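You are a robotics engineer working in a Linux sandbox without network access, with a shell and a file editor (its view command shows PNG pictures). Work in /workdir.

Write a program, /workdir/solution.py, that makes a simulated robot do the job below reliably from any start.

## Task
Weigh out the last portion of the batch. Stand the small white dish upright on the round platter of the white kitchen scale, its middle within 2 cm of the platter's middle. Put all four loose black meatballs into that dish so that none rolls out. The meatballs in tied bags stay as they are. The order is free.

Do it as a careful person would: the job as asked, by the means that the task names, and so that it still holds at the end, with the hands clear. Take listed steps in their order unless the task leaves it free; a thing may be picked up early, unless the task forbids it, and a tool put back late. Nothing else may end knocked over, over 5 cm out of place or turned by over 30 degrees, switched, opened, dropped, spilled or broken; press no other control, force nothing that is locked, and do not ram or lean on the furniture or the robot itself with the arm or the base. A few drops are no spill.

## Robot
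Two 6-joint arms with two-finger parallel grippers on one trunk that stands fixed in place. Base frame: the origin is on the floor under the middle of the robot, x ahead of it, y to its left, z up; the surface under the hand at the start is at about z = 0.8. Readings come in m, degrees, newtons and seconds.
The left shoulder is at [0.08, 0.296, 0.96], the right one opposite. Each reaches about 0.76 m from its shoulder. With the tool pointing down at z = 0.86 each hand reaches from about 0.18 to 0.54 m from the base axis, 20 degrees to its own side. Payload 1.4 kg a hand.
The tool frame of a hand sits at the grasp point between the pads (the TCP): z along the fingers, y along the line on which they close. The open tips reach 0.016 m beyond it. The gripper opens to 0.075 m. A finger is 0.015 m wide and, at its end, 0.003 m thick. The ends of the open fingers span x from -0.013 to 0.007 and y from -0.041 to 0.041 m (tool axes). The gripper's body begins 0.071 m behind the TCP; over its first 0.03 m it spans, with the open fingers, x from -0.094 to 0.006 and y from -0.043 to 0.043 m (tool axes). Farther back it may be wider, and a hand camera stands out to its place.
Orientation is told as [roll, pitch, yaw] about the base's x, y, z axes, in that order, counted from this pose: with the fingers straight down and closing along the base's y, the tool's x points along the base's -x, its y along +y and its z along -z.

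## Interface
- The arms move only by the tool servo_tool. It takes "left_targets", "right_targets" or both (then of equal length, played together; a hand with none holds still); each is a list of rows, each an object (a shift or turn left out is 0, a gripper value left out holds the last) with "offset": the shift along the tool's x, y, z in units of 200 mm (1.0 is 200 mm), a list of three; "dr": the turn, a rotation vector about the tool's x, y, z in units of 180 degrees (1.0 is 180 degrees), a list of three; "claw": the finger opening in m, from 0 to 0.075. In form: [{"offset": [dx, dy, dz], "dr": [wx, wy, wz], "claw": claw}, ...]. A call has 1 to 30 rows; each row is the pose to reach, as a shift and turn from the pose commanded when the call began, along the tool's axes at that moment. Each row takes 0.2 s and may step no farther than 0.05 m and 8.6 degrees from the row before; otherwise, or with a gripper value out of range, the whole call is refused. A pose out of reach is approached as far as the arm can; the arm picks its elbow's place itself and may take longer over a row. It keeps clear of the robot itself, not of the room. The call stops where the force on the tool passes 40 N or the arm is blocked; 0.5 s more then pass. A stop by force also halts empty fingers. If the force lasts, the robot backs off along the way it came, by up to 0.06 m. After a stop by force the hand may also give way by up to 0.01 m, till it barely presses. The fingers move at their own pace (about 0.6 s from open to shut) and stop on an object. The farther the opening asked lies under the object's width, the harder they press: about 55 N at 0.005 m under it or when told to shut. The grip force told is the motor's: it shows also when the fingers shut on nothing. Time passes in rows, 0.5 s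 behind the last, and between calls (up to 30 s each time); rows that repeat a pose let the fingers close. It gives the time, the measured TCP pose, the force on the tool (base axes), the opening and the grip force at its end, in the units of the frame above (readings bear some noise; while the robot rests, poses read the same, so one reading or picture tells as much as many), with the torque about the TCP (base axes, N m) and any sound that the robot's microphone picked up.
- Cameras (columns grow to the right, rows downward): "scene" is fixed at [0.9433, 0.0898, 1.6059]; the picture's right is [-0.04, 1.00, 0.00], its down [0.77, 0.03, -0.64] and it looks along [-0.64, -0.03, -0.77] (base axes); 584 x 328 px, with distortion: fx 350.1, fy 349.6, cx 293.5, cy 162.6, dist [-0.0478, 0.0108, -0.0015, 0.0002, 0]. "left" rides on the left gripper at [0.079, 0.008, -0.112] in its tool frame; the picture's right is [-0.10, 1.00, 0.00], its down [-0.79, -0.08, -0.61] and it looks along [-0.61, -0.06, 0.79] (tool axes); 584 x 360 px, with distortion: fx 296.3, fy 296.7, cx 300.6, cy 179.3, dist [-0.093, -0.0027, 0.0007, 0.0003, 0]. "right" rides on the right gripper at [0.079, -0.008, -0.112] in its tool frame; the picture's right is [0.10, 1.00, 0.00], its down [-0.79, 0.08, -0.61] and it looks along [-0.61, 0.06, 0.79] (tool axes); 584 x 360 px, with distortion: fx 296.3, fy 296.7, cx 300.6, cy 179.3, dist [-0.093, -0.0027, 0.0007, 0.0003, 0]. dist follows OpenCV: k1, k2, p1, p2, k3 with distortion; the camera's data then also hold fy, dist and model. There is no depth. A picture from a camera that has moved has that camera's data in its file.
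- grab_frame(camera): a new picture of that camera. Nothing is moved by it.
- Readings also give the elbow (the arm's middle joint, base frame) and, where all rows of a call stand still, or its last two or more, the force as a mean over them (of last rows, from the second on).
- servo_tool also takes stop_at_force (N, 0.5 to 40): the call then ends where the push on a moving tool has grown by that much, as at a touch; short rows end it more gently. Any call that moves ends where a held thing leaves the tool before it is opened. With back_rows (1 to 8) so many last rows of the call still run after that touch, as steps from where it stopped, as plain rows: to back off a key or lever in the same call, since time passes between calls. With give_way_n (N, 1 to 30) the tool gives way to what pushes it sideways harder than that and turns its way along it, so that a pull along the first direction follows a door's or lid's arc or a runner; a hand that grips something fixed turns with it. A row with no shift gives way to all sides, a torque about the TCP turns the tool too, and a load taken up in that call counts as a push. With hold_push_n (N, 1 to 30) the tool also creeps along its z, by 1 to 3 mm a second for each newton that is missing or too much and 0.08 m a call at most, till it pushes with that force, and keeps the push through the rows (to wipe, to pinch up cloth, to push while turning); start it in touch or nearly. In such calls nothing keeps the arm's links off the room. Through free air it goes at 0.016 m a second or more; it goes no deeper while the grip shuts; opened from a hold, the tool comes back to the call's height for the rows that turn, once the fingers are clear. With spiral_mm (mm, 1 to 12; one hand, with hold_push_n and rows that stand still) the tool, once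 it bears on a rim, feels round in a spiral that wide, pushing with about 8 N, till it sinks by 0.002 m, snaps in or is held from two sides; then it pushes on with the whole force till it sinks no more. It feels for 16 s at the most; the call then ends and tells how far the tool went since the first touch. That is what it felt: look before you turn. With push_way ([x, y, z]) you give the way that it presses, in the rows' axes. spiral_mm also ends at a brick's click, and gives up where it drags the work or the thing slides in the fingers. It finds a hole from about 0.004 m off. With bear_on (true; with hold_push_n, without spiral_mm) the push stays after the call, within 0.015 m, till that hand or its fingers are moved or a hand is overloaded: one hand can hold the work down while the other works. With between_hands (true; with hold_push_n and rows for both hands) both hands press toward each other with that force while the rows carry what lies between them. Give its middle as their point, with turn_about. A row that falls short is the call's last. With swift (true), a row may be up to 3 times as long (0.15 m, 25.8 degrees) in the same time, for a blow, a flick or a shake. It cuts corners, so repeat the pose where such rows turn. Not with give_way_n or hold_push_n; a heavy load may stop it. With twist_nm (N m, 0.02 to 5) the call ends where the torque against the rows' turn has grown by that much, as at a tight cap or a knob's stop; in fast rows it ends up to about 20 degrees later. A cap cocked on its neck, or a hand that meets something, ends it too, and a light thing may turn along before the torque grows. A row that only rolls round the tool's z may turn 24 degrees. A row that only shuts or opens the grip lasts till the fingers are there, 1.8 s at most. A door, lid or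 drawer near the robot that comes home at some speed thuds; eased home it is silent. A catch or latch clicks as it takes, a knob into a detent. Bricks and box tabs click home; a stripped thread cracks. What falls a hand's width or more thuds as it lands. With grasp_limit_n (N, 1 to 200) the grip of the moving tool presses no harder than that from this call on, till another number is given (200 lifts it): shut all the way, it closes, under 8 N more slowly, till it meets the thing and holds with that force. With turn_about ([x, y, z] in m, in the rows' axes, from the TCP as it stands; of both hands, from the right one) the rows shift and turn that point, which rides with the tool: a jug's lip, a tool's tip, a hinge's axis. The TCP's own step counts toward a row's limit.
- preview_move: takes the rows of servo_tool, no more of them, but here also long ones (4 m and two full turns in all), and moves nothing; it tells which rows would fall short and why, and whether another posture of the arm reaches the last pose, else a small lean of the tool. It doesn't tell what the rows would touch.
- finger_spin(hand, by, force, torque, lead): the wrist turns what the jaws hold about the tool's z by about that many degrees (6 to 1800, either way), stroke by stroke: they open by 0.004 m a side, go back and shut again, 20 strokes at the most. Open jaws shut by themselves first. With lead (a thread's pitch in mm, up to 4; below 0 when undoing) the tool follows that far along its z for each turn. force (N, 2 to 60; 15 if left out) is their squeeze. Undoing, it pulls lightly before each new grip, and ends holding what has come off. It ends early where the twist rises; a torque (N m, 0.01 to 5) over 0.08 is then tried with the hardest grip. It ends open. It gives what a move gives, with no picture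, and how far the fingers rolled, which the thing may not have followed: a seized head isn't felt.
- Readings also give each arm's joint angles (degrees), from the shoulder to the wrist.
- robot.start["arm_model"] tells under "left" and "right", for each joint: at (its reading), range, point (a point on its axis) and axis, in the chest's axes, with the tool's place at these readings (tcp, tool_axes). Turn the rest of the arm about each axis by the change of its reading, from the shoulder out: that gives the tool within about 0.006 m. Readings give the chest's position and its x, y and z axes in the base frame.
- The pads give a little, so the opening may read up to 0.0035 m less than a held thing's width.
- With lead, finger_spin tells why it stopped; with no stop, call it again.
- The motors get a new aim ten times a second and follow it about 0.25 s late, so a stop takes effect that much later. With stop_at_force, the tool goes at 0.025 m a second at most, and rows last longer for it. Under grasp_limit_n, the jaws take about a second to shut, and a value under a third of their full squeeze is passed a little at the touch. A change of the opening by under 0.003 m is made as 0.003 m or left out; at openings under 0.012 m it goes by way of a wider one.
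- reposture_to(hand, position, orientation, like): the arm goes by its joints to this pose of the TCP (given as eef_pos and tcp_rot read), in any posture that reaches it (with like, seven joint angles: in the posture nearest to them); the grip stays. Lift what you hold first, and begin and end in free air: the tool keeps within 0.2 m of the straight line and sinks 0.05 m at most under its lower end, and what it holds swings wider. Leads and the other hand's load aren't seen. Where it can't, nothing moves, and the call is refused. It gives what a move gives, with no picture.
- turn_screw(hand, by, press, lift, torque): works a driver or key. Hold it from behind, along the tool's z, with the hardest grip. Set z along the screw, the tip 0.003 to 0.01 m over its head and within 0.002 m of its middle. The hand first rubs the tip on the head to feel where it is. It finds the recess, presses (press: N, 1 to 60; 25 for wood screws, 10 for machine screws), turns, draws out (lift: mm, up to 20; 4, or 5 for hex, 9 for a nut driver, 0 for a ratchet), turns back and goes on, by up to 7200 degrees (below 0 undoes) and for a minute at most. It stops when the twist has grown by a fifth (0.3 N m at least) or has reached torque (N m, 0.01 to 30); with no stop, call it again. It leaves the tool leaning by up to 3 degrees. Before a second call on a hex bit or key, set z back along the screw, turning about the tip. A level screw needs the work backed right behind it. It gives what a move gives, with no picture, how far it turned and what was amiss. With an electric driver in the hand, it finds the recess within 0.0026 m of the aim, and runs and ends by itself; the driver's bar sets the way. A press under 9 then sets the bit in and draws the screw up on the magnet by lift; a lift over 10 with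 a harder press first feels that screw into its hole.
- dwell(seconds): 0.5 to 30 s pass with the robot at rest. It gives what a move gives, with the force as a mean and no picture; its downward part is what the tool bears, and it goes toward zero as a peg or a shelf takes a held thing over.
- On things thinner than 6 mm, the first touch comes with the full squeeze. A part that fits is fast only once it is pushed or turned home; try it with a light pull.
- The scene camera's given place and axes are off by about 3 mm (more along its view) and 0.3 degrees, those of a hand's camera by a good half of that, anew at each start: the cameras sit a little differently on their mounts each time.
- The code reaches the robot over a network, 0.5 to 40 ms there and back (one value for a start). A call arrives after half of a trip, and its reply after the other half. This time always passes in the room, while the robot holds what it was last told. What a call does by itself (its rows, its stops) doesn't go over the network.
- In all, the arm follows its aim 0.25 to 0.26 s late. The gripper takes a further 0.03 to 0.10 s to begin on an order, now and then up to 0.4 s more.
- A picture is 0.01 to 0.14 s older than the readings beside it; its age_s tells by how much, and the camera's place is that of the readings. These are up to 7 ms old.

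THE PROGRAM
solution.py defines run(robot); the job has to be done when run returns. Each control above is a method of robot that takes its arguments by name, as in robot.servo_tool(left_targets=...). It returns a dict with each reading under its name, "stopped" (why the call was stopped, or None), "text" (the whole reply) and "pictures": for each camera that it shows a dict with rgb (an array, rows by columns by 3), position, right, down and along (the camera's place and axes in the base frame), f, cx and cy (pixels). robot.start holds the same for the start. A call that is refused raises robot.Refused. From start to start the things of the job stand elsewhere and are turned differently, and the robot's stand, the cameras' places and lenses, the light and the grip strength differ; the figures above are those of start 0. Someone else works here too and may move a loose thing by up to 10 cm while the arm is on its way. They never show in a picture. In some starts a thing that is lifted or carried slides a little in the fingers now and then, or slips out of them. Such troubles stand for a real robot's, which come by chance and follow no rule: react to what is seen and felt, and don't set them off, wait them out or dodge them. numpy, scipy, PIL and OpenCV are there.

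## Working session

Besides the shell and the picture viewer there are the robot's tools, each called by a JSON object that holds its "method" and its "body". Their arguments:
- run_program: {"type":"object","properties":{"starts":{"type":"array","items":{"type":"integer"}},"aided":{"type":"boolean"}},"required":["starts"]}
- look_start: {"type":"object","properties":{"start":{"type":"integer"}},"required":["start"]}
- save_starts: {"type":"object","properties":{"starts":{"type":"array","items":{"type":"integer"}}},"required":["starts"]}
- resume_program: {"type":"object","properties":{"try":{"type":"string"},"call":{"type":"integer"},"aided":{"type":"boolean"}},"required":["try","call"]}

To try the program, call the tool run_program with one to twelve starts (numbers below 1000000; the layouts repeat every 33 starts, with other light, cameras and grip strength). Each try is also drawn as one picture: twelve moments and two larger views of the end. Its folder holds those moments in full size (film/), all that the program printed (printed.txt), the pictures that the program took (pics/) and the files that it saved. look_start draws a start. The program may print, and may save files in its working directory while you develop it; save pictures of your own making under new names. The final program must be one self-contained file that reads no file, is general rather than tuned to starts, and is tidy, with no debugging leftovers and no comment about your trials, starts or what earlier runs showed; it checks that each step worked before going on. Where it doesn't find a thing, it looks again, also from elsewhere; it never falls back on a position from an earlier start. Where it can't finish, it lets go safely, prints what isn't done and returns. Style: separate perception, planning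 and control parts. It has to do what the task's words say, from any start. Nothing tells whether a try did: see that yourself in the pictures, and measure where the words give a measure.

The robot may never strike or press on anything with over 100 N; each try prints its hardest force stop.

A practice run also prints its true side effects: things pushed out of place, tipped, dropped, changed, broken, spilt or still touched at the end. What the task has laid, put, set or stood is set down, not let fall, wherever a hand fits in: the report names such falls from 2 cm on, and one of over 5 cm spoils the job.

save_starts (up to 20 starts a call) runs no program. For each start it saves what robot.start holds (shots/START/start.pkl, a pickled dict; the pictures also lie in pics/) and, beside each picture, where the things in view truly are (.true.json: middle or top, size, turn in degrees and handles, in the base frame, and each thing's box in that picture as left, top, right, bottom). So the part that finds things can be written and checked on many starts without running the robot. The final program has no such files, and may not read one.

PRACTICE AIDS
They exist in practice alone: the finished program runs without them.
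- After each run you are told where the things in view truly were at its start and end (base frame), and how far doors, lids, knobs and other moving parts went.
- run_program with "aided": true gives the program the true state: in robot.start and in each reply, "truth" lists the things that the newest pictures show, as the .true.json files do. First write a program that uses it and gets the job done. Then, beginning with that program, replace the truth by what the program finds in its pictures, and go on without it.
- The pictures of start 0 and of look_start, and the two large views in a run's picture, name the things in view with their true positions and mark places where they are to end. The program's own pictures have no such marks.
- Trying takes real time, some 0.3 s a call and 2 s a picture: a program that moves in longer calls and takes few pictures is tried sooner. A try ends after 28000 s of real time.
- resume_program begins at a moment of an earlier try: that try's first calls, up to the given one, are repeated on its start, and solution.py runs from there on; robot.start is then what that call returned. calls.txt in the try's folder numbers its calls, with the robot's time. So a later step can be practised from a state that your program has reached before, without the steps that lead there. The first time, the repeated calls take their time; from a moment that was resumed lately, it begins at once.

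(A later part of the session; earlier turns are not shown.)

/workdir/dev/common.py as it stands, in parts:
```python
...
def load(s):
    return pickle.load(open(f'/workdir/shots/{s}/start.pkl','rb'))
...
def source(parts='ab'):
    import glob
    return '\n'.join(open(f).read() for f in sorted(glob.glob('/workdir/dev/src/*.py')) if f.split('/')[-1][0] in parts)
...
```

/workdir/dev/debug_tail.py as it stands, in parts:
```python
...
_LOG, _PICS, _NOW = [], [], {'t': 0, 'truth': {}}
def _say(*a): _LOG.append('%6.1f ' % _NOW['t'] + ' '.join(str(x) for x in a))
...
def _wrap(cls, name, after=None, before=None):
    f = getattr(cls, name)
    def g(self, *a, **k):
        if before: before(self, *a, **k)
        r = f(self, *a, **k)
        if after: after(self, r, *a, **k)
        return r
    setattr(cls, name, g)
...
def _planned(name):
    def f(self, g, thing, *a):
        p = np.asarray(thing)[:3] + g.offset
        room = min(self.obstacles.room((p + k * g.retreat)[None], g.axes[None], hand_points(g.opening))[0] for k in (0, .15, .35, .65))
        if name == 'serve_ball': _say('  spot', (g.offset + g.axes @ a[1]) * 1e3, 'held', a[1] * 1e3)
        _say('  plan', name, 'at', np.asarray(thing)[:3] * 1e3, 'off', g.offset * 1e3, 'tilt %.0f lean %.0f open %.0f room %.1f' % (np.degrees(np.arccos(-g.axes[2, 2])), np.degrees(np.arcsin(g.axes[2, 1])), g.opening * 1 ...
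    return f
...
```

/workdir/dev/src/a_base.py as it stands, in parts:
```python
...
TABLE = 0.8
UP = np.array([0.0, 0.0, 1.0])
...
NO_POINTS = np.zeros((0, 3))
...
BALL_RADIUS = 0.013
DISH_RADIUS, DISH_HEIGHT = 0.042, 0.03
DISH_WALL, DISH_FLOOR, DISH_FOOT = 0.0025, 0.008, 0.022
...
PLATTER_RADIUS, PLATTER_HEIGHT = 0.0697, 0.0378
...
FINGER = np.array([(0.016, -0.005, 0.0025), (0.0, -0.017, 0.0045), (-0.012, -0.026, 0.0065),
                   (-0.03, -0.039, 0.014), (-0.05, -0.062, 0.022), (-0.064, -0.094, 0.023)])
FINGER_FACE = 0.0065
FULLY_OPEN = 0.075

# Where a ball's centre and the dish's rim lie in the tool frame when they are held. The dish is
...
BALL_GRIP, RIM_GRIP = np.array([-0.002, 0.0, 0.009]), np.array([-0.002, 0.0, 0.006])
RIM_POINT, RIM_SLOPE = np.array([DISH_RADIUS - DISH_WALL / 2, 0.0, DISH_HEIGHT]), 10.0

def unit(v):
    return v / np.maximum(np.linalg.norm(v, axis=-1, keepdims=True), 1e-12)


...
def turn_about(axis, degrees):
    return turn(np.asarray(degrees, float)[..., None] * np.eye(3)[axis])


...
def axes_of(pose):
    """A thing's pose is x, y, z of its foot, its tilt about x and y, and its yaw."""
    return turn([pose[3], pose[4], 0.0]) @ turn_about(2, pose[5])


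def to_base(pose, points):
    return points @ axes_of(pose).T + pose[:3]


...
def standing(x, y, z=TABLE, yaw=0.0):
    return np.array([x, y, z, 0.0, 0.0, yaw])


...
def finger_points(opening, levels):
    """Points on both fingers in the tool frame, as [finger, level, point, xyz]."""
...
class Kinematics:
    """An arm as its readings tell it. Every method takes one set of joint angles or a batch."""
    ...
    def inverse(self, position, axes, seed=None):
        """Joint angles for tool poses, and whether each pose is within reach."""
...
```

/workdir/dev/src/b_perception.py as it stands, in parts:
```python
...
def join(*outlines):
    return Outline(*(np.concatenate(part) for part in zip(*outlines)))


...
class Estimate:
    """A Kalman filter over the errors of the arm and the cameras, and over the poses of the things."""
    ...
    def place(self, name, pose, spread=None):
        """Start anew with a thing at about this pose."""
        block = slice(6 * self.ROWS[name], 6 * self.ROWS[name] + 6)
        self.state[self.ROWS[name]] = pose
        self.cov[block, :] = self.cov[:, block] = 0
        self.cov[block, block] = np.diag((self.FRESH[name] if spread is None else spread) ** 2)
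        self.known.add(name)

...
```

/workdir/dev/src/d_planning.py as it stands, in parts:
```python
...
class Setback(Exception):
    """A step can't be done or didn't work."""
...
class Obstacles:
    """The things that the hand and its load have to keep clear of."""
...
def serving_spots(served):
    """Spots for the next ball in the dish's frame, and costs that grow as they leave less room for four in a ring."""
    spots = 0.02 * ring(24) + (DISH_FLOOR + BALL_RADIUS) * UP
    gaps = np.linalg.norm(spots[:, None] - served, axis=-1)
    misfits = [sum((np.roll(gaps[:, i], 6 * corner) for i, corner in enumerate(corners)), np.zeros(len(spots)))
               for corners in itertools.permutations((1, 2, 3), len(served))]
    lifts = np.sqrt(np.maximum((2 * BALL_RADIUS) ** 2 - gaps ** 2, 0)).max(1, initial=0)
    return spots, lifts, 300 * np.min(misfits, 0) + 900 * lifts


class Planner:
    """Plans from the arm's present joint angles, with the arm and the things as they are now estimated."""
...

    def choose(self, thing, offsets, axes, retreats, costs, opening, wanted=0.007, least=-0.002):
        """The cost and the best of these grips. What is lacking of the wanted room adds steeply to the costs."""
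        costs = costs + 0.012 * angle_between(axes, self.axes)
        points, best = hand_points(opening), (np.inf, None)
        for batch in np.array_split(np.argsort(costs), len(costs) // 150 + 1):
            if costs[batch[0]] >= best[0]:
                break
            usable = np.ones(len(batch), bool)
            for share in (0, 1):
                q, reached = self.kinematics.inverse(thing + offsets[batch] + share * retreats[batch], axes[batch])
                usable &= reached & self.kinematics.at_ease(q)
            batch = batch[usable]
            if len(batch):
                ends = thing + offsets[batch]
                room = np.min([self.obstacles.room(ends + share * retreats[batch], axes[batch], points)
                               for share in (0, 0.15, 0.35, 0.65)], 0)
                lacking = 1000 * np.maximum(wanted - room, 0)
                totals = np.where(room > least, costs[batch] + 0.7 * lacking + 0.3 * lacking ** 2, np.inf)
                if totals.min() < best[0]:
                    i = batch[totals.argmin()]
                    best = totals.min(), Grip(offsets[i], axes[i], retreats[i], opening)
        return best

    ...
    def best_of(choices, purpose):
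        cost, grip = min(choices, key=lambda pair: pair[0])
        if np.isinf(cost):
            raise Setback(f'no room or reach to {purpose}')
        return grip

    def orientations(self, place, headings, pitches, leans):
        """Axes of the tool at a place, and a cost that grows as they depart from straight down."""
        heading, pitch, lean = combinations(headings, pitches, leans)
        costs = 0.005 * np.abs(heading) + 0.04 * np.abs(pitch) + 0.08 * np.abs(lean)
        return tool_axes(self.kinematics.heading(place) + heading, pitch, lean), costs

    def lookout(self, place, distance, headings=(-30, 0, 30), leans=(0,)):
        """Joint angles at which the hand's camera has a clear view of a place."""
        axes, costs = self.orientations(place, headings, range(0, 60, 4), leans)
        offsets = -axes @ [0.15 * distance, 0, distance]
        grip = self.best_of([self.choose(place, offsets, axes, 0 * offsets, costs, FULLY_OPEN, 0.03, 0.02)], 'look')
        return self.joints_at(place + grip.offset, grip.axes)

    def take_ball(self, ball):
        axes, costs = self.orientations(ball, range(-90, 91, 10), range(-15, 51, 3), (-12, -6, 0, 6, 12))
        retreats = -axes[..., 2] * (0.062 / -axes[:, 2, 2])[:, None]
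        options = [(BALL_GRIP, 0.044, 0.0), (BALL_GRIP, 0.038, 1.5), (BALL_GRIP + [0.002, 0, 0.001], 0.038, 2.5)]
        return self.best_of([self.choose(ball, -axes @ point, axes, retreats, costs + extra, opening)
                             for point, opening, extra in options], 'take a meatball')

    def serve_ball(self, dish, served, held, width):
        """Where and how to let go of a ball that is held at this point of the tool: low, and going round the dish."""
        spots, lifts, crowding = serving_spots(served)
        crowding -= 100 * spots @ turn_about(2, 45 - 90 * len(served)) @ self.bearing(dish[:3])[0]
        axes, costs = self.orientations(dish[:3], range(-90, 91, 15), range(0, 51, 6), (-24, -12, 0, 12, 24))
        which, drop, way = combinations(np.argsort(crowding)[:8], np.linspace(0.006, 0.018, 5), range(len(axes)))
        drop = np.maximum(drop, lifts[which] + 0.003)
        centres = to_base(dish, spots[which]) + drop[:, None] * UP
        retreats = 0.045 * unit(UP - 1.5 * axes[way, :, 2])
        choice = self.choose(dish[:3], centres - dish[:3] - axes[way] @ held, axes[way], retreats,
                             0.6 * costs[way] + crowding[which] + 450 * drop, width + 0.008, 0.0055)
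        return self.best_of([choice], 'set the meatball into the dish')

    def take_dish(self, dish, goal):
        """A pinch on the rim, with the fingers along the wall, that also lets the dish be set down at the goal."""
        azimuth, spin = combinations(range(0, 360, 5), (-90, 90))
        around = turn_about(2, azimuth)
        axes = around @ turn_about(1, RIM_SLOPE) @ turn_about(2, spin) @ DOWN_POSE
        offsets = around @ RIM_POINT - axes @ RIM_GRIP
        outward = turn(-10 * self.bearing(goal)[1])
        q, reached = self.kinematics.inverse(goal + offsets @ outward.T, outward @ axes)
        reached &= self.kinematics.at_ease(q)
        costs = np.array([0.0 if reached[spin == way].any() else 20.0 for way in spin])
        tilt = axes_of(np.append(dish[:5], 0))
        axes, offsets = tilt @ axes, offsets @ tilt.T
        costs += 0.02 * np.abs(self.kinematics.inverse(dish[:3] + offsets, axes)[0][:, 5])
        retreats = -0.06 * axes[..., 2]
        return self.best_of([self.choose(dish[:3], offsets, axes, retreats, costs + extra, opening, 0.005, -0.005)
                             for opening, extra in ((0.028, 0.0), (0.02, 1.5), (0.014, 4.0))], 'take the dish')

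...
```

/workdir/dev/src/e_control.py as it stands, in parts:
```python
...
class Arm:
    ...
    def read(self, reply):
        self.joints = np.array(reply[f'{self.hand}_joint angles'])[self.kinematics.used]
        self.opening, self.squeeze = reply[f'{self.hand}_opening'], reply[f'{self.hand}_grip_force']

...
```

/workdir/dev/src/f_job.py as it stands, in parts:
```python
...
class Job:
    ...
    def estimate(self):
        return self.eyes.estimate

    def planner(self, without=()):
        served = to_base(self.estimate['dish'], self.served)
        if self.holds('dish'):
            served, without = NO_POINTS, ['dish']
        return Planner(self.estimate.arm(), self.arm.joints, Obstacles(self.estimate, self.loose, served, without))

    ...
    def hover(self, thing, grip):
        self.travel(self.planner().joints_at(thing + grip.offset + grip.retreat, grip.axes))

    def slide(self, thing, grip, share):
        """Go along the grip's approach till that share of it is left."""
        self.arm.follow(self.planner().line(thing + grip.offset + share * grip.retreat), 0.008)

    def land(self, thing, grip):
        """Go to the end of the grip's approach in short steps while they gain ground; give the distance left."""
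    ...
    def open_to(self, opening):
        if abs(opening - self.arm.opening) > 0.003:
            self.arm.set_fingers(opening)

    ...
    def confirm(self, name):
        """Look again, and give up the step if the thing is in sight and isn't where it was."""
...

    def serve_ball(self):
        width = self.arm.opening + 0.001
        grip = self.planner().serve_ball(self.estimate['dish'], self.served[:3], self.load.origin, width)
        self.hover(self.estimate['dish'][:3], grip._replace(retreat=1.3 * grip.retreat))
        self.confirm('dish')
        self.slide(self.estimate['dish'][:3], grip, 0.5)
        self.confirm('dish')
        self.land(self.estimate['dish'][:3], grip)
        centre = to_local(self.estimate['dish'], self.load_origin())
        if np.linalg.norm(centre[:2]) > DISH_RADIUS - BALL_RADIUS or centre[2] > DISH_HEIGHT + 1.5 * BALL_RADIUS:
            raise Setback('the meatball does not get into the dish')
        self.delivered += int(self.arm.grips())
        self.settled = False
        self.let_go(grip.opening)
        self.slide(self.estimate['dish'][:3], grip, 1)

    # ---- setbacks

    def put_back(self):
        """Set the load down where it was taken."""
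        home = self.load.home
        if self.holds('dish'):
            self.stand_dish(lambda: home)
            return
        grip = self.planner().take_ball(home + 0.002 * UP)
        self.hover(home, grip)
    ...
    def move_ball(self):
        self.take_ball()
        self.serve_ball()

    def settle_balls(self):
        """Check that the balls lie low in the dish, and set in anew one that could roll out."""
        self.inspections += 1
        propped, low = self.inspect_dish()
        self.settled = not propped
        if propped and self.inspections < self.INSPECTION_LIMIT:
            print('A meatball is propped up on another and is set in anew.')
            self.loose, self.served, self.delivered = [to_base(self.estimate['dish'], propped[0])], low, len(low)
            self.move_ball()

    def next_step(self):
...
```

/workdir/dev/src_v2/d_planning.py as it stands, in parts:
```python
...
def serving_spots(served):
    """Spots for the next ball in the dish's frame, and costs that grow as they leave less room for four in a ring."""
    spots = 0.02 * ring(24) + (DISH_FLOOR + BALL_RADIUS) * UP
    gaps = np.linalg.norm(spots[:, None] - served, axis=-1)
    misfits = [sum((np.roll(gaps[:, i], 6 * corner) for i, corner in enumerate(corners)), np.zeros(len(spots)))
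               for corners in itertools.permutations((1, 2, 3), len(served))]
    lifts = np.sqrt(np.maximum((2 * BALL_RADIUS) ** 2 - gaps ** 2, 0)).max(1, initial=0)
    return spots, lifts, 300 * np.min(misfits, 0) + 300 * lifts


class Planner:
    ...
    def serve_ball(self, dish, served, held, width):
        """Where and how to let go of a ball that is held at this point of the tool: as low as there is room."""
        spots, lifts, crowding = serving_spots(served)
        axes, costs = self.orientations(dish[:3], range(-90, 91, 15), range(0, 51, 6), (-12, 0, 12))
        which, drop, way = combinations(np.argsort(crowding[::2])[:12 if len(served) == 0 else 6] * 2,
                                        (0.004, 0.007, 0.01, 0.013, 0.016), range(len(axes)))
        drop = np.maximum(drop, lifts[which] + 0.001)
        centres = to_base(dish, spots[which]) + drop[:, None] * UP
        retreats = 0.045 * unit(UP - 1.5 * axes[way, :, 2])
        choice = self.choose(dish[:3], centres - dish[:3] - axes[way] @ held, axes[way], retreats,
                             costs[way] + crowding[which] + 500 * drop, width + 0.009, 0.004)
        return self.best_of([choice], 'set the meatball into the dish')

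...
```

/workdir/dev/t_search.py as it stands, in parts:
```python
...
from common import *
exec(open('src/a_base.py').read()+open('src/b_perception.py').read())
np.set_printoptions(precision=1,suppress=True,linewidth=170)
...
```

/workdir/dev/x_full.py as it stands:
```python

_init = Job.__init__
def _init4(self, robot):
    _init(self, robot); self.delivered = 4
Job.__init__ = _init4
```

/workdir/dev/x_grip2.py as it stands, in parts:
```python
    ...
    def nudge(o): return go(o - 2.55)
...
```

View /workdir/view/a.png

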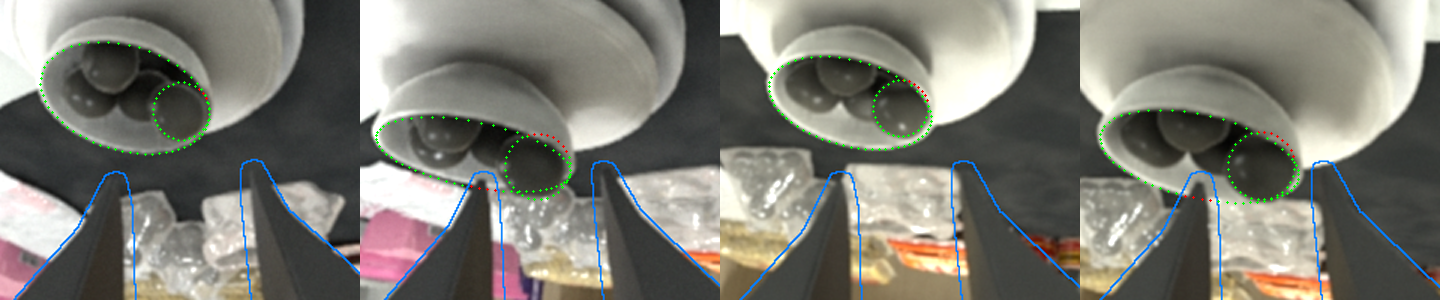

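```bash
cd /workdir/dev; cat > t_insp3.py <<'E'
from common import *
exec(source('abcd'))
np.set_printoptions(precision=1,suppress=True,linewidth=190)
st=load(0); K=Kinematics(st,'left')
hp=hand_points
def hand_points(o): return np.vstack([hp(o),finger_points(.026,np.array([.016,.011,.006])).reshape(-1,3),finger_points(.031,np.array([.016,.011,.006])).reshape(-1,3)])
CFG=[([12,24,34],[[-9,-18,22],[10,3,19],[-20,6,22]]),([-1,26,32],[[-6,-19,21],[7,6,19],[-21,4,21]])]
for pl in ([.465,-.08],[.565,-.08]):
    E=Estimate(K); pl=np.array([*pl,TABLE+PLATTER_HEIGHT]); E.place('scale',standing(*pl[:2])); E.place('dish',standing(*pl))
    q=Planner(K,K.HOME,Obstacles(E)).lookout(np.array([.36,.15,TABLE]),.22)
    for D,O in CFG:
      for z in (.009,.012,.014):
        row=[]
        for a in range(0,360,60):
            R=turn_about(2,a); d=pl+R@np.array(D)/1e3; o=pl+np.array(O)@R.T/1e3
            P=Planner(K,q,Obstacles(E,[],o))
            axes,costs=P.orientations(d,range(-90,91,15),range(0,51,6),(-24,-12,0,12,24)); ret=-axes[...,2]*(0.062/-axes[:,2,2])[:,None]
            c,g=P.choose(d,-axes@[0,0,z],axes,ret,costs,.036,.004,-.01)
            room=P.obstacles.room((d+g.offset)[None],g.axes[None],hand_points(.036))[0]
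            row.append('%4.1f t%2.0f r%2.0f'%(room*1e3,np.degrees(np.arccos(-g.axes[2,2])),np.degrees(np.arccos(abs(unit((d-pl)*[1,1,0])@g.axes[:,1])))))
        print(pl[0],D,z,' | '.join(row))
E
python3 t_insp3.py
```

```text
0.465 [12, 24, 34] 0.009  2.6 t27 r75 |  1.8 t42 r89 |  1.3 t48 r86 |  1.2 t47 r53 |  2.4 t30 r52 |  2.8 t25 r63
0.465 [12, 24, 34] 0.012  3.6 t25 r75 |  3.4 t38 r64 |  1.4 t30 r86 |  2.1 t38 r86 |  3.7 t36 r88 |  3.8 t36 r90
0.465 [12, 24, 34] 0.014  3.5 t22 r74 |  3.2 t27 r76 |  2.8 t22 r72 |  3.4 t48 r79 |  5.0 t30 r88 |  5.7 t36 r90
0.465 [-1, 26, 32] 0.009  1.5 t36 r88 |  1.5 t36 r89 |  0.3 t22 r87 |  0.8 t48 r88 |  0.9 t48 r90 |  0.2 t32 r88
0.465 [-1, 26, 32] 0.012  0.8 t30 r88 |  1.2 t24 r89 |  1.1 t22 r87 |  3.4 t48 r88 |  3.0 t42 r90 |  1.6 t32 r88
0.465 [-1, 26, 32] 0.014  1.8 t30 r88 |  1.8 t30 r89 |  1.7 t22 r72 |  4.1 t36 r88 |  3.9 t30 r90 |  2.5 t48 r77
0.565 [12, 24, 34] 0.009  1.8 t38 r70 |  1.0 t48 r85 |  1.4 t48 r87 | -1.0 t42 r28 |  0.9 t48 r86 |  0.6 t49 r84
0.565 [12, 24, 34] 0.012  3.1 t38 r57 |  2.9 t47 r58 |  1.3 t38 r78 | -0.0 t49 r30 |  3.1 t48 r86 |  2.9 t49 r84
0.565 [12, 24, 34] 0.014  4.6 t38 r57 |  2.2 t38 r70 |  2.5 t38 r78 | -0.1 t49 r30 |  4.8 t48 r86 |  4.6 t49 r84
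0.565 [-1, 26, 32] 0.009  0.0 t48 r82 |  0.5 t36 r85 | -0.7 t49 r79 | -0.2 t47 r80 |  1.3 t49 r81 | -1.9 t48 r53
0.565 [-1, 26, 32] 0.012 -0.2 t38 r82 |  0.2 t38 r81 |  0.5 t33 r80 |  0.6 t49 r86 |  2.1 t48 r81 | -0.8 t48 r 7
0.565 [-1, 26, 32] 0.014  0.9 t38 r82 |  0.9 t36 r85 |  0.1 t33 r80 |  2.0 t49 r86 |  3.3 t48 r81 |  0.6 t42 r84
```

```bash
cd /workdir/dev; python3 - <<'E'
def sub(f,a,b):
    s=open('src/'+f).read(); assert s.count(a)==1,(f,a,s.count(a)); open('src/'+f,'w').write(s.replace(a,b))
sub('d_planning.py','''    def choose(self, thing, offsets, axes, retreats, costs, opening, wanted=0.007, least=-0.002):''','''    def choose(self, thing, offsets, axes, retreats, costs, opening, wanted=0.007, least=-0.002, swept=NO_POINTS):''')
sub('d_planning.py','''points, best = hand_points(opening), (np.inf, None)''','''points, best = np.vstack([hand_points(opening), swept]), (np.inf, None)''')
sub('d_planning.py','''    def take_ball(self, ball):
''','''    def take_ball(self, ball):
        """A grip round a ball. One that lies high in the dish is taken by the tips, which must close past the rim."""
''')
sub('d_planning.py','''        options = [(BALL_GRIP, 0.044, 0.0),''','''        if ball[2] > TABLE + PLATTER_HEIGHT + DISH_FLOOR + BALL_RADIUS:
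            swept = np.reshape([finger_points(opening, FINGER[:2, 0]) for opening in (0.026, 0.031)], (-1, 3))
            choice = self.choose(ball, -axes @ TIP_GRIP, axes, retreats, costs, 0.036, 0.004, swept=swept)
            return self.best_of([choice], 'take a meatball from the dish')
        options = [(BALL_GRIP, 0.044, 0.0),''')
sub('a_base.py','''RIM_POINT, RIM_SLOPE =''','''TIP_GRIP = np.array([0.0, 0.0, 0.012])
RIM_POINT, RIM_SLOPE =''')
E
./build.sh x_full.py
```

```text
1644 lines
```

{"method": "resume_program", "body": {"try": "108_start2009", "call": 221, "aided": true}}

```text
start 2009: the program ran to its end; ended at 396 s after 87 calls; force stops 0; side effects: none; picture: runs/114_start2009/film.png
truly, at the start (base frame, m): dip dish middle [0.346, 0.226, 0.815], turned -121.0 degrees; scale platter middle [0.465, -0.08, 0.834], turned -90.0 degrees; black meatball middle [0.546, 0.17, 0.814], turned -14.0 degrees; black meatball middle [0.575, 0.115, 0.814], turned -173.0 degrees; black meatball middle [0.539, 0.229, 0.814], turned 145.0 degrees; black meatball middle [0.588, 0.226, 0.815], turned -56.0 degrees; light key middle [0.349, -0.136, 0.828], slid to -0.0 (shut 0.0, open 0.001); tare key middle [0.349, -0.114, 0.828], slid to -0.0 (shut 0.0, open 0.001); power key middle [0.349, -0.092, 0.828], slid to -0.0 (shut 0.0, open 0.001); kitchen scale middle [0.43, -0.08, 0.816], turned -90.0 degrees; zip bag of flour middle [0.543, -0.53, 0.828], turned -76.0 degrees; tied meatball bag middle [0.662, -0.267, 0.839], turned -90.0 degrees; zip bag of flour middle [0.551, -0.536, 0.82], turned -83.0 degrees; zip bag of flour middle [0.559, -0.542, 0.812], turned -93.0 degrees; pack of plastic bags middle [0.669, -0.413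, 0.811], turned -92.0 degrees; zip bag of flour middle [0.567, -0.546, 0.804], turned -86.0 degrees
truly, at the end (base frame, m): dip dish middle [0.463, -0.082, 0.853], turned 153.0 degrees; scale platter middle [0.465, -0.08, 0.834], turned -90.0 degrees; black meatball middle [0.454, -0.1, 0.86], turned -117.0 degrees; black meatball middle [0.479, -0.085, 0.857], turned -134.0 degrees; black meatball middle [0.465, -0.062, 0.857], turned 150.0 degrees; black meatball middle [0.443, -0.076, 0.86], turned -47.0 degrees; power key middle [0.349, -0.092, 0.828], slid to -0.0 (shut 0.0, open 0.001); kitchen scale middle [0.43, -0.08, 0.816], turned -90.0 degrees; light key middle [0.349, -0.136, 0.828], slid to -0.0 (shut 0.0, open 0.001); tare key middle [0.349, -0.114, 0.828], slid to -0.0 (shut 0.0, open 0.001); zip bag of flour middle [0.543, -0.53, 0.828], turned -76.0 degrees; zip bag of flour middle [0.551, -0.536, 0.82], turned -83.0 degrees; steel tray middle [0.659, 0.18, 0.824], turned -93.0 degrees; zip bag of flour middle [0.559, -0.542, 0.812], turned -93.0 degrees; zip bag of flour middle [0.567, -0.546, 0.804], turned -86.0 degrees; pack of plastic bags middle [0.669, -0.413, 0.811], turned -92.0 degrees
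truly, parts that move: light key slides from 0 (shut) to 1 (open) mm: -0 at the start, -0 to -0 on the way, -0 at the end; tare key slides from 0 (shut) to 1 (open) mm: -0 at the start, -0 to -0 on the way, -0 at the end; power key slides from 0 (shut) to 1 (open) mm: -0 at the start, -0 to -0 on the way, -0 at the end
A meatball is propped up on another and is set in anew.
Done: the dish stands on the platter with all the meatballs in it.
```

{"method": "resume_program", "body": {"try": "107_start1007", "call": 223, "aided": true}}

```text
start 1007: the program ran to its end; ended at 457 s after 140 calls; force stops 0; side effects: none; picture: runs/115_start1007/film.png
truly, at the start (base frame, m): dip dish middle [0.39, 0.253, 0.815], turned -49.0 degrees; scale platter middle [0.465, -0.08, 0.834], turned -90.0 degrees; black meatball middle [0.546, 0.17, 0.814], turned -14.0 degrees; black meatball middle [0.575, 0.115, 0.814], turned -173.0 degrees; black meatball middle [0.539, 0.229, 0.814], turned 145.0 degrees; black meatball middle [0.588, 0.226, 0.815], turned -56.0 degrees; light key middle [0.349, -0.136, 0.828], slid to -0.0 (shut 0.0, open 0.001); tare key middle [0.349, -0.114, 0.828], slid to -0.0 (shut 0.0, open 0.001); power key middle [0.349, -0.092, 0.828], slid to -0.0 (shut 0.0, open 0.001); kitchen scale middle [0.43, -0.08, 0.816], turned -90.0 degrees; zip bag of flour middle [0.543, -0.53, 0.828], turned -76.0 degrees; tied meatball bag middle [0.662, -0.267, 0.839], turned -90.0 degrees; zip bag of flour middle [0.551, -0.536, 0.82], turned -83.0 degrees; zip bag of flour middle [0.559, -0.542, 0.812], turned -93.0 degrees; pack of plastic bags middle [0.669, -0.413, 0.811], turned -92.0 degrees; zip bag of flour middle [0.567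, -0.546, 0.804], turned -86.0 degrees
truly, at the end (base frame, m): dip dish middle [0.469, -0.081, 0.853], turned 172.0 degrees; scale platter middle [0.464, -0.081, 0.834], turned -90.0 degrees; black meatball middle [0.455, -0.092, 0.859], turned -167.0 degrees; black meatball middle [0.484, -0.092, 0.857], turned -155.0 degrees; black meatball middle [0.487, -0.067, 0.859], turned -8.0 degrees; black meatball middle [0.457, -0.066, 0.859], turned -89.0 degrees; power key middle [0.349, -0.092, 0.828], slid to -0.0 (shut 0.0, open 0.001); kitchen scale middle [0.43, -0.08, 0.816], turned -90.0 degrees; tare key middle [0.349, -0.114, 0.828], slid to -0.0 (shut 0.0, open 0.001); light key middle [0.349, -0.136, 0.828], slid to -0.0 (shut 0.0, open 0.001); zip bag of flour middle [0.543, -0.53, 0.828], turned -76.0 degrees; zip bag of flour middle [0.551, -0.536, 0.82], turned -83.0 degrees; zip bag of flour middle [0.559, -0.542, 0.812], turned -93.0 degrees; steel tray middle [0.659, 0.18, 0.824], turned -93.0 degrees; zip bag of flour middle [0.567, -0.546, 0.804], turned -86.0 degrees; pack of plastic bags middle [0.669, -0.413, 0.811], turned -92.0 degrees
truly, parts that move: light key slides from 0 (shut) to 1 (open) mm: -0 at the start, -0 to -0 on the way, -0 at the end; tare key slides from 0 (shut) to 1 (open) mm: -0 at the start, -0 to -0 on the way, -0 at the end; power key slides from 0 (shut) to 1 (open) mm: -0 at the start, -0 to -0 on the way, -0 at the end
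A meatball is propped up on another and is set in anew.
Setback: no meatball is between the fingers.
Done: the dish stands on the platter with all the meatballs in it.
```

```bash
cd /workdir/dev; cp solution_final_108.py ../solution.py; for r in ../runs/114_* ../runs/115_*; do echo $r; grep -E "spot|plan |PROPPED|TRUE|SETBACK|PINCHED|LANDED" $r/dbg.txt | cut -c1-130; done
```

```text
../runs/114_start2009
 320.4   PROPPED [[12.0, 23.0, 32.0]] low [[-20.0, 6.0, 21.0], [-9.0, -20.0, 21.0], [6.0, -0.0, 17.0]]
 320.4   TRUE [[-9.0, -18.0, 22.0], [10.0, 3.0, 19.0], [12.0, 24.0, 35.0], [-20.0, 6.0, 22.0]]
 320.4   plan take_ball at [469.4 -57.3 872.1] off [1.7 6.9 9.7] tilt 36 lean 6 open 36 room 1.8 q [ 35.  55.  48.  60.  57. -72.]
 329.4   plan take_ball at [468.6 -57.4 872.2] off [-1.1  3.8 11.3] tilt 19 lean 12 open 36 room 2.9 q [ 42.  54.  47.  61.  81. -
 336.9   LANDED [-0.7  0.2 -0.3] ang 0.6 F [0.5, -0.9, 0.6]
 363.7   PINCHED True 0.0248 dq [ 0.1  0.2  0.  -0.1  0.   0. ]
 367.9   spot [ 2.4 19.8 39.6] held [ 0.5  0.  10. ]
 367.9   plan serve_ball at [457.5 -79.5 839.5] off [ 1.9 23.1 49.1] tilt 22 lean 12 open 34 room 5.3 q [ 42.  52.  50.  61.  76. 
 374.3   LANDED [-0.9  0.2 -0.2] ang 0.2 F [1.0, 0.2, 1.6]
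 392.1   PROPPED [] low [[-20.0, 6.0, 21.0], [2.0, 20.0, 19.0], [-9.0, -20.0, 21.0], [16.0, -3.0, 20.0]]
 392.1   TRUE [[-9.0, -18.0, 22.0], [16.0, -3.0, 19.0], [2.0, 20.0, 19.0], [-20.0, 6.0, 22.0]]
../runs/115_start1007
 298.7   PROPPED [[-2.0, 27.0, 32.0]] low [[-21.0, 4.0, 22.0], [-7.0, -20.0, 22.0], [7.0, 4.0, 18.0]]
 298.7   TRUE [[-6.0, -19.0, 21.0], [7.0, 6.0, 19.0], [0.0, 26.0, 33.0], [-21.0, 4.0, 21.0]]
 298.7   plan take_ball at [459.7 -61.3 870.3] off [-2.2  6.8  9.7] tilt 36 lean 6 open 36 room 1.3 q [ 37.  44.  70.  38.  69. -4
 306.2   plan take_ball at [459.2 -60.8 870.3] off [1.  8.  8.9] tilt 42 lean -6 open 36 room 0.6 q [ 32.  56.  50.  58.  51. -49.
 316.3   LANDED [ 3.9 -1.   3.6] ang 3.5 F [7.8, -2.1, 2.6]
 379.6   PINCHED False 0.0184 dq [ 0.6 -0.6  1.6  0.1  0.4  0.5]
 379.6 SETBACK no meatball is between the fingers < settle_balls move_ball take_ball
 410.8   plan take_dish at [431.2 -91.4 839.2] off [-38.9  16.   35.7] tilt 10 lean -10 open 14 room 3.4 q [ 43.  45.  67.  61.  9
 416.7   plan take_dish at [430.7 -91.6 839.2] off [-38.9  16.   35.7] tilt 10 lean -10 open 14 room 3.4 q [ 43.  45.  67.  62.  9
 422.3   LANDED [-0.4  0.3 -1.4] ang 0.8 F [-1.8, 1.1, 1.0]
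 426.8   plan set_dish at [462.5 -81.6 837.7] off [-38.1  13.6  31.1] tilt 16 lean -16 open 20 room 12.0 q [ 41.  46.  67.  56.  9
 428.4   plan set_dish at [462.6 -81.6 837.7] off [-37.9  14.2  30. ] tilt 16 lean -16 open 20 room 11.0 q [ 41.  46.  67.  56.  9
 433.2   LANDED [ 2.3 -0.2  1.8] ang 0.4 F [-4.5, 3.7, -0.8]
 453.3   PROPPED [] low [[-12.0, 14.0, 20.0], [17.0, 14.0, 21.0], [-16.0, -12.0, 22.0], [15.0, -12.0, 20.0]]
 453.3   TRUE [[-14.0, -11.0, 21.0], [15.0, -11.0, 19.0], [18.0, 14.0, 21.0], [-12.0, 15.0, 21.0]]
```

```bash
cd /workdir/dev; rm -rf src_bak_115; cp -r src src_bak_115; python3 - <<'E'
def sub(f,a,b):
    s=open('src/'+f).read(); assert s.count(a)==1,(f,a,s.count(a)); open('src/'+f,'w').write(s.replace(a,b))
sub('d_planning.py',''', least=-0.002, swept=NO_POINTS):''',''', least=-0.002):''')
sub('d_planning.py','''points, best = np.vstack([hand_points(opening), swept]), (np.inf, None)''','''points, best = hand_points(opening), (np.inf, None)''')
sub('d_planning.py','''        """A grip round a ball. One that lies high in the dish is taken by the tips, which must close past the rim."""
''','')
sub('d_planning.py','''        if ball[2] > TABLE + PLATTER_HEIGHT + DISH_FLOOR + BALL_RADIUS:
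            swept = np.reshape([finger_points(opening, FINGER[:2, 0]) for opening in (0.026, 0.031)], (-1, 3))
            choice = self.choose(ball, -axes @ TIP_GRIP, axes, retreats, costs, 0.036, 0.004, swept=swept)
            return self.best_of([choice], 'take a meatball from the dish')
''','')
sub('a_base.py','''TIP_GRIP = np.array([0.0, 0.0, 0.012])
''','')
sub('a_base.py','''FULLY_OPEN = 0.075
''','''FINGERTIP = np.array([0.001, 0.0, 0.016])
FULLY_OPEN, NEARLY_SHUT = 0.075, 0.003
''')
sub('d_planning.py','''    def take_dish(self, dish, goal):''','''    def nudge_ball(self, dish, propped, low):
        """Where the fingertips start above the rim, and their level stroke, to push a propped ball against its prop."""
        prop = min([*low, np.zeros(3)], key=lambda ball: np.linalg.norm(ball - propped))
        way = unit((prop - propped) * [1, 1, 0])
        start = np.append((propped - 0.023 * way)[:2], max(propped[2], DISH_HEIGHT + 0.007))
        axes, costs = self.orientations(dish[:3], range(-90, 91, 15), range(0, 51, 6), (-24, -12, 0, 12, 24))
        choice = self.choose(dish[:3], to_base(dish, start) - dish[:3] - axes @ FINGERTIP, axes,
                             0.045 * unit(UP - axes[..., 2]), costs, NEARLY_SHUT, 0.005, 0.001)
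        return self.best_of([choice], 'nudge a meatball'), 0.018 * axes_of(dish) @ way

    def take_dish(self, dish, goal):''')
sub('f_job.py','''    # ---- setbacks
''','''    def nudge_ball(self, propped, low):
        self.served = np.vstack([low, propped])
        grip, stroke = self.planner().nudge_ball(self.estimate['dish'], propped, low)
        self.open_to(grip.opening)
        self.approach_dish(grip)
        if self.land(self.estimate['dish'][:3], grip) > 0.004:
            raise Setback('something is in the way of the fingers at the dish')
        for share in (0, 1):
            self.slide(self.estimate['dish'][:3] + stroke, grip, share)

    # ---- setbacks
''')
sub('f_job.py','''    def serve_ball(self):
''','''    def approach_dish(self, grip):
        self.hover(self.estimate['dish'][:3], grip._replace(retreat=1.3 * grip.retreat))
        self.confirm('dish')
        self.slide(self.estimate['dish'][:3], grip, 0.5)
        self.confirm('dish')

    def serve_ball(self):
''')
sub('f_job.py','''self.load.origin, width)
        self.hover(self.estimate['dish'][:3], grip._replace(retreat=1.3 * grip.retreat))
        self.confirm('dish')
        self.slide(self.estimate['dish'][:3], grip, 0.5)
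        self.confirm('dish')
''','''self.load.origin, width)
        self.approach_dish(grip)
''')
sub('f_job.py','''and set in anew one that could roll out."""''','''and nudge down one that could roll out."""''')
sub('f_job.py','''            print('A meatball is propped up on another and is set in anew.')
            self.loose, self.served, self.delivered = [to_base(self.estimate['dish'], propped[0])], low, len(low)
            self.move_ball()
''','''            print('A meatball is propped up on another and gets a nudge.')
            self.nudge_ball(propped[0], low)
''')
E
cat >> debug_tail.py <<'E'
_wrap(Planner, 'nudge_ball', lambda s, r, dish, *a: (_planned('nudge')(s, r[0], dish), _say('  stroke', r[1] * 1e3)))
_wrap(Job, 'nudge_ball', None, lambda s, *a: (_NOW.update(step='nudge'), _say('== nudge call', _NOW.get('n', 0))))
E
cat > t_insp4.py <<'E'
from common import *
exec(source('abcd'))
st=load(0); K=Kinematics(st,'left')
CFG=[([12,24,34],[[-9,-18,22],[10,3,19],[-20,6,22]]),([-1,26,32],[[-6,-19,21],[7,6,19],[-21,4,21]])]
for pl in ([.465,-.08],[.57,-.085]):
    E=Estimate(K); pl=np.array([*pl,TABLE+PLATTER_HEIGHT]); E.place('scale',standing(*pl[:2])); E.place('dish',standing(*pl))
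    q=Planner(K,K.HOME,Obstacles(E)).lookout(pl+.03*UP,.08,(60,),range(-24,25,12))
    for D,O in CFG:
        row=[]
        for a in range(0,360,45):
            R=turn_about(2,a); d=R@np.array(D)/1e3; o=np.array(O)@R.T/1e3
            P=Planner(K,q,Obstacles(E,[],np.vstack([o,d])+pl))
            try:
                g,s=P.nudge_ball(E['dish'],d,o); H=hand_points(g.opening)
                r0=P.obstacles.room((pl+g.offset)[None],g.axes[None],H)[0]
                r1=Obstacles(E,[],o+pl).room((pl+g.offset+s*np.linspace(0,1,5)[:,None]),np.array([g.axes]*5),H).min()
                push=(BALL_RADIUS-np.linalg.norm(H@g.axes.T+g.offset+s-d,axis=1).min())
                row.append('%3.1f/%3.1f t%2.0f p%2.0f%s'%(r0*1e3,r1*1e3,np.degrees(np.arccos(-g.axes[2,2])),push*1e3,'' if K.inverse(pl+g.offset+s,g.axes)[1] else '!'))
            except Setback: row.append('none')
        print(pl[0],' | '.join(row))
E
python3 t_insp4.py; ./build.sh x_full.py
```

```text
0.465 5.8/4.5 t24 p10 | 5.8/4.5 t24 p 9 | 5.2/4.5 t24 p 7 | 5.9/4.5 t24 p 9 | 5.5/3.5 t36 p10 | 4.6/4.3 t27 p11 | 3.8/3.1 t42 p11 | 4.8/4.0 t30 p10
0.465 6.2/4.5 t24 p 8 | 5.3/5.1 t18 p 6 | 5.1/4.5 t24 p 6 | 5.5/4.0 t30 p 8 | 5.3/4.3 t27 p 9 | 3.1/3.6 t36 p11 | 4.2/4.0 t30 p 9 | 5.4/4.5 t24 p 8
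0.57 5.2/3.1 t42 p10 | 5.3/3.6 t36 p 8! | 6.3/3.5 t36 p 7! | 6.3/3.1 t42 p 9 | 4.3/2.7 t48 p10 | none | 3.9/1.4 t52 p11 | 4.2/2.7 t48 p10
0.57 6.2/3.5 t36 p 7 | 6.4/3.5 t36 p 6 | 6.1/3.5 t36 p 7 | 4.7/2.7 t48 p 9 | 4.8/1.6 t52 p 9 | 1.6/1.5 t52 p10 | 3.2/2.7 t48 p12 | 4.6/3.1 t42 p 8
1663 lines
```

{"method": "resume_program", "body": {"try": "108_start2009", "call": 221, "aided": true}}

```text
start 2009: the program ran to its end; ended at 378 s after 69 calls; force stops 0; side effects: none; picture: runs/116_start2009/film.png
truly, at the start (base frame, m): dip dish middle [0.346, 0.226, 0.815], turned -121.0 degrees; scale platter middle [0.465, -0.08, 0.834], turned -90.0 degrees; black meatball middle [0.546, 0.17, 0.814], turned -14.0 degrees; black meatball middle [0.575, 0.115, 0.814], turned -173.0 degrees; black meatball middle [0.539, 0.229, 0.814], turned 145.0 degrees; black meatball middle [0.588, 0.226, 0.815], turned -56.0 degrees; light key middle [0.349, -0.136, 0.828], slid to -0.0 (shut 0.0, open 0.001); tare key middle [0.349, -0.114, 0.828], slid to -0.0 (shut 0.0, open 0.001); power key middle [0.349, -0.092, 0.828], slid to -0.0 (shut 0.0, open 0.001); kitchen scale middle [0.43, -0.08, 0.816], turned -90.0 degrees; zip bag of flour middle [0.543, -0.53, 0.828], turned -76.0 degrees; tied meatball bag middle [0.662, -0.267, 0.839], turned -90.0 degrees; zip bag of flour middle [0.551, -0.536, 0.82], turned -83.0 degrees; zip bag of flour middle [0.559, -0.542, 0.812], turned -93.0 degrees; pack of plastic bags middle [0.669, -0.413, 0.811], turned -92.0 degrees; zip bag of flour middle [0.567, -0.546, 0.804], turned -86.0 degrees
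truly, at the end (base frame, m): dip dish middle [0.463, -0.082, 0.853], turned 153.0 degrees; scale platter middle [0.465, -0.08, 0.834], turned -90.0 degrees; black meatball middle [0.455, -0.101, 0.86], turned -120.0 degrees; black meatball middle [0.48, -0.089, 0.857], turned -114.0 degrees; black meatball middle [0.462, -0.061, 0.858], turned -140.0 degrees; black meatball middle [0.443, -0.077, 0.86], turned -46.0 degrees; power key middle [0.349, -0.092, 0.828], slid to -0.0 (shut 0.0, open 0.001); kitchen scale middle [0.43, -0.08, 0.816], turned -90.0 degrees; light key middle [0.349, -0.136, 0.828], slid to -0.0 (shut 0.0, open 0.001); tare key middle [0.349, -0.114, 0.828], slid to -0.0 (shut 0.0, open 0.001); zip bag of flour middle [0.543, -0.53, 0.828], turned -76.0 degrees; zip bag of flour middle [0.551, -0.536, 0.82], turned -83.0 degrees; steel tray middle [0.659, 0.18, 0.824], turned -93.0 degrees; zip bag of flour middle [0.559, -0.542, 0.812], turned -93.0 degrees; zip bag of flour middle [0.567, -0.546, 0.804], turned -86.0 degrees; pack of plastic bags middle [0.669, -0.413, 0.811], turned -92.0 degrees
truly, parts that move: light key slides from 0 (shut) to 1 (open) mm: -0 at the start, -0 to -0 on the way, -0 at the end; tare key slides from 0 (shut) to 1 (open) mm: -0 at the start, -0 to -0 on the way, -0 at the end; power key slides from 0 (shut) to 1 (open) mm: -0 at the start, -0 to -0 on the way, -0 at the end
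A meatball is propped up on another and gets a nudge.
Done: the dish stands on the platter with all the meatballs in it.
```

{"method": "resume_program", "body": {"try": "107_start1007", "call": 223, "aided": true}}

```text
start 1007: the program ran to its end; ended at 331 s after 32 calls; force stops 0; side effects: none; picture: runs/117_start1007/film.png
truly, at the start (base frame, m): dip dish middle [0.39, 0.253, 0.815], turned -49.0 degrees; scale platter middle [0.465, -0.08, 0.834], turned -90.0 degrees; black meatball middle [0.546, 0.17, 0.814], turned -14.0 degrees; black meatball middle [0.575, 0.115, 0.814], turned -173.0 degrees; black meatball middle [0.539, 0.229, 0.814], turned 145.0 degrees; black meatball middle [0.588, 0.226, 0.815], turned -56.0 degrees; light key middle [0.349, -0.136, 0.828], slid to -0.0 (shut 0.0, open 0.001); tare key middle [0.349, -0.114, 0.828], slid to -0.0 (shut 0.0, open 0.001); power key middle [0.349, -0.092, 0.828], slid to -0.0 (shut 0.0, open 0.001); kitchen scale middle [0.43, -0.08, 0.816], turned -90.0 degrees; zip bag of flour middle [0.543, -0.53, 0.828], turned -76.0 degrees; tied meatball bag middle [0.662, -0.267, 0.839], turned -90.0 degrees; zip bag of flour middle [0.551, -0.536, 0.82], turned -83.0 degrees; zip bag of flour middle [0.559, -0.542, 0.812], turned -93.0 degrees; pack of plastic bags middle [0.669, -0.413, 0.811], turned -92.0 degrees; zip bag of flour middle [0.567, -0.546, 0.804], turned -86.0 degrees
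truly, at the end (base frame, m): dip dish middle [0.464, -0.086, 0.853], turned -150.0 degrees; scale platter middle [0.465, -0.08, 0.834], turned -90.0 degrees; black meatball middle [0.462, -0.106, 0.859], turned -160.0 degrees; black meatball middle [0.483, -0.086, 0.857], turned -112.0 degrees; black meatball middle [0.466, -0.066, 0.858], turned 28.0 degrees; black meatball middle [0.443, -0.082, 0.859], turned -61.0 degrees; power key middle [0.349, -0.092, 0.828], slid to -0.0 (shut 0.0, open 0.001); kitchen scale middle [0.43, -0.08, 0.816], turned -90.0 degrees; light key middle [0.349, -0.136, 0.828], slid to -0.0 (shut 0.0, open 0.001); tare key middle [0.349, -0.114, 0.828], slid to -0.0 (shut 0.0, open 0.001); zip bag of flour middle [0.543, -0.53, 0.828], turned -76.0 degrees; zip bag of flour middle [0.551, -0.536, 0.82], turned -83.0 degrees; zip bag of flour middle [0.559, -0.542, 0.812], turned -93.0 degrees; steel tray middle [0.659, 0.18, 0.824], turned -93.0 degrees; zip bag of flour middle [0.567, -0.546, 0.804], turned -86.0 degrees; pack of plastic bags middle [0.669, -0.413, 0.811], turned -92.0 degrees
truly, parts that move: light key slides from 0 (shut) to 1 (open) mm: -0 at the start, -0 to -0 on the way, -0 at the end; tare key slides from 0 (shut) to 1 (open) mm: -0 at the start, -0 to -0 on the way, -0 at the end; power key slides from 0 (shut) to 1 (open) mm: -0 at the start, -0 to -0 on the way, -0 at the end
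A meatball is propped up on another and gets a nudge.
Done: the dish stands on the platter with all the meatballs in it.
```

```bash
cd /workdir/dev; cp solution_final_108.py ../solution.py; for r in ../runs/116_* ../runs/117_*; do echo $r; grep -E "stroke|plan |PROPPED|TRUE|SETBACK|LANDED" $r/dbg.txt | cut -c1-130; grep -A2 LANDED $r/dbg.txt | grep move | cut -c1-90; done
```

```text
../runs/116_start2009
 320.1   PROPPED [[12.0, 23.0, 32.0]] low [[-20.0, 6.0, 21.0], [-10.0, -20.0, 21.0], [8.0, -0.0, 17.0]]
 320.1   TRUE [[-9.0, -18.0, 22.0], [10.0, 3.0, 19.0], [12.0, 24.0, 35.0], [-20.0, 6.0, 22.0]]
 320.1   plan nudge at [458.  -80.7 839.6] off [ 9.6 46.1 52.2] tilt 24 lean 0 open 3 room 5.1 q [ 42.  53.  48.  60. 106.  43.]
 320.1   stroke [ -2.9 -17.8  -0. ]
 330.8   LANDED [-1.6 -0.4 -2.1] ang 1.2 F [-4.5, 4.8, -0.6]
 374.4   PROPPED [] low [[-20.0, 5.0, 21.0], [-8.0, -20.0, 21.0], [-1.0, 21.0, 21.0], [17.0, -6.0, 20.0]]
 374.4   TRUE [[-8.0, -19.0, 22.0], [17.0, -7.0, 19.0], [-1.0, 21.0, 20.0], [-20.0, 5.0, 22.0]]
 332.1   move left [469.6 -56.3 897. ] miss [ 0.   2.4 -0.1] F [-5.1, 5.2, -1.3] open 0.00
 334.5   move left [460.  -57.4 942.6] miss [0.1 1.2 1.3] F [-0.6, 1.8, -2.2] open 0.0037 
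../runs/117_start1007
 299.1   PROPPED [[-2.0, 26.0, 31.0]] low [[-21.0, 4.0, 21.0], [-6.0, -21.0, 21.0], [8.0, 4.0, 17.0]]
 299.1   TRUE [[-6.0, -19.0, 21.0], [7.0, 6.0, 19.0], [0.0, 26.0, 33.0], [-21.0, 4.0, 21.0]]
 299.1   plan nudge at [462.  -87.7 838.5] off [-16.6  48.4  51.9] tilt 24 lean 0 open 3 room 5.9 q [ 41.  51.  53.  59. 100.  27.
 299.1   stroke [  7.3 -16.5   0. ]
 308.5   LANDED [ 0.1 -0.3  1.5] ang 0.6 F [-1.4, 0.6, 2.2]
 327.3   PROPPED [] low [[-21.0, 4.0, 21.0], [2.0, 20.0, 19.0], [-2.0, -20.0, 20.0], [20.0, -1.0, 18.0]]
 327.3   TRUE [[-2.0, -20.0, 21.0], [19.0, 0.0, 19.0], [2.0, 20.0, 20.0], [-21.0, 4.0, 21.0]]
 309.8   move left [460.1 -40.8 884.7] miss [-1.   2.3  0. ] F [0.9, -0.2, 1.2] open 0.004
 311.8   move left [449.  -38.6 912.6] miss [ -3.1   2.5 -16.3] F [1.3, -1.4, -2.5] open 0
```

```bash
cd /workdir/dev; awk '/LANDED/{f=1} f&&/LOOK/{exit} f' ../runs/117_start1007/dbg.txt | cut -c1-190; python3 - <<'E'
def sub(f,a,b):
    s=open('src/'+f).read(); assert s.count(a)==1,(f,a,s.count(a)); open('src/'+f,'w').write(s.replace(a,b))
sub('d_planning.py','900 * lifts','300 * lifts')
sub('d_planning.py','lifts[which] + 0.003','lifts[which] + 0.001')
sub('d_planning.py','0.018 * axes_of(dish) @ way','0.02 * axes_of(dish) @ way')
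sub('f_job.py','''        self.served = np.vstack([low, propped])
''','''        self.served = np.vstack([low, propped])
        self.delivered = max(self.delivered, len(self.served))
''')
E
cat > x_perch.py <<'E'

_spots = serving_spots
def serving_spots(served):
    spots, lifts, costs = _spots(served)
    if len(served) == 0:
        return spots * [0.35, 0.35, 1], lifts, costs
    if len(served) < 3:
        return spots, lifts, 3000 * lifts + costs
    inner = served[np.linalg.norm(served[:, :2], axis=1).argmin()]
    spots = spots * [1.2, 1.2, 1]
    gaps = np.linalg.norm(spots[:, None] - served, axis=-1)
    lifts = np.sqrt(np.maximum((2 * BALL_RADIUS) ** 2 - gaps ** 2, 0)).max(1)
    wish = np.abs(np.linalg.norm(spots - inner, axis=1) - 0.019) + np.maximum(0.028 - np.sort(gaps, 1)[:, 1], 0)
    return spots, lifts - 0.001, 3000 * wish
E
./build.sh x_perch.py
```

```text
 308.5   LANDED [ 0.1 -0.3  1.5] ang 0.6 F [-1.4, 0.6, 2.2]
 309.8   move left [460.1 -40.8 884.7] miss [-1.   2.3  0. ] F [0.9, -0.2, 1.2] open 0.0040 sq 0.1 sag [ 0.   1.4 -2.   0.1 -0.3 -0.4]
 311.8   move left [449.  -38.6 912.6] miss [ -3.1   2.5 -16.3] F [1.3, -1.4, -2.5] open 0.0040 sq 0.0 sag [ 0.   1.3 -5.6  2.4  0.1 -0.1]
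 311.8 == survey call 19
 314.5   move left [ 350.6  165.6 1021.9] miss [-2.3  1.4  4.1] F [4.1, -2.1, 1.3] open 0.0040 sq 0.1 sag [-0.1  0.6  0.3 -0.7 -0.5 -0.6]
 315.7   claw 0.075 -> 0.0747 grip 0.0
1673 lines
```

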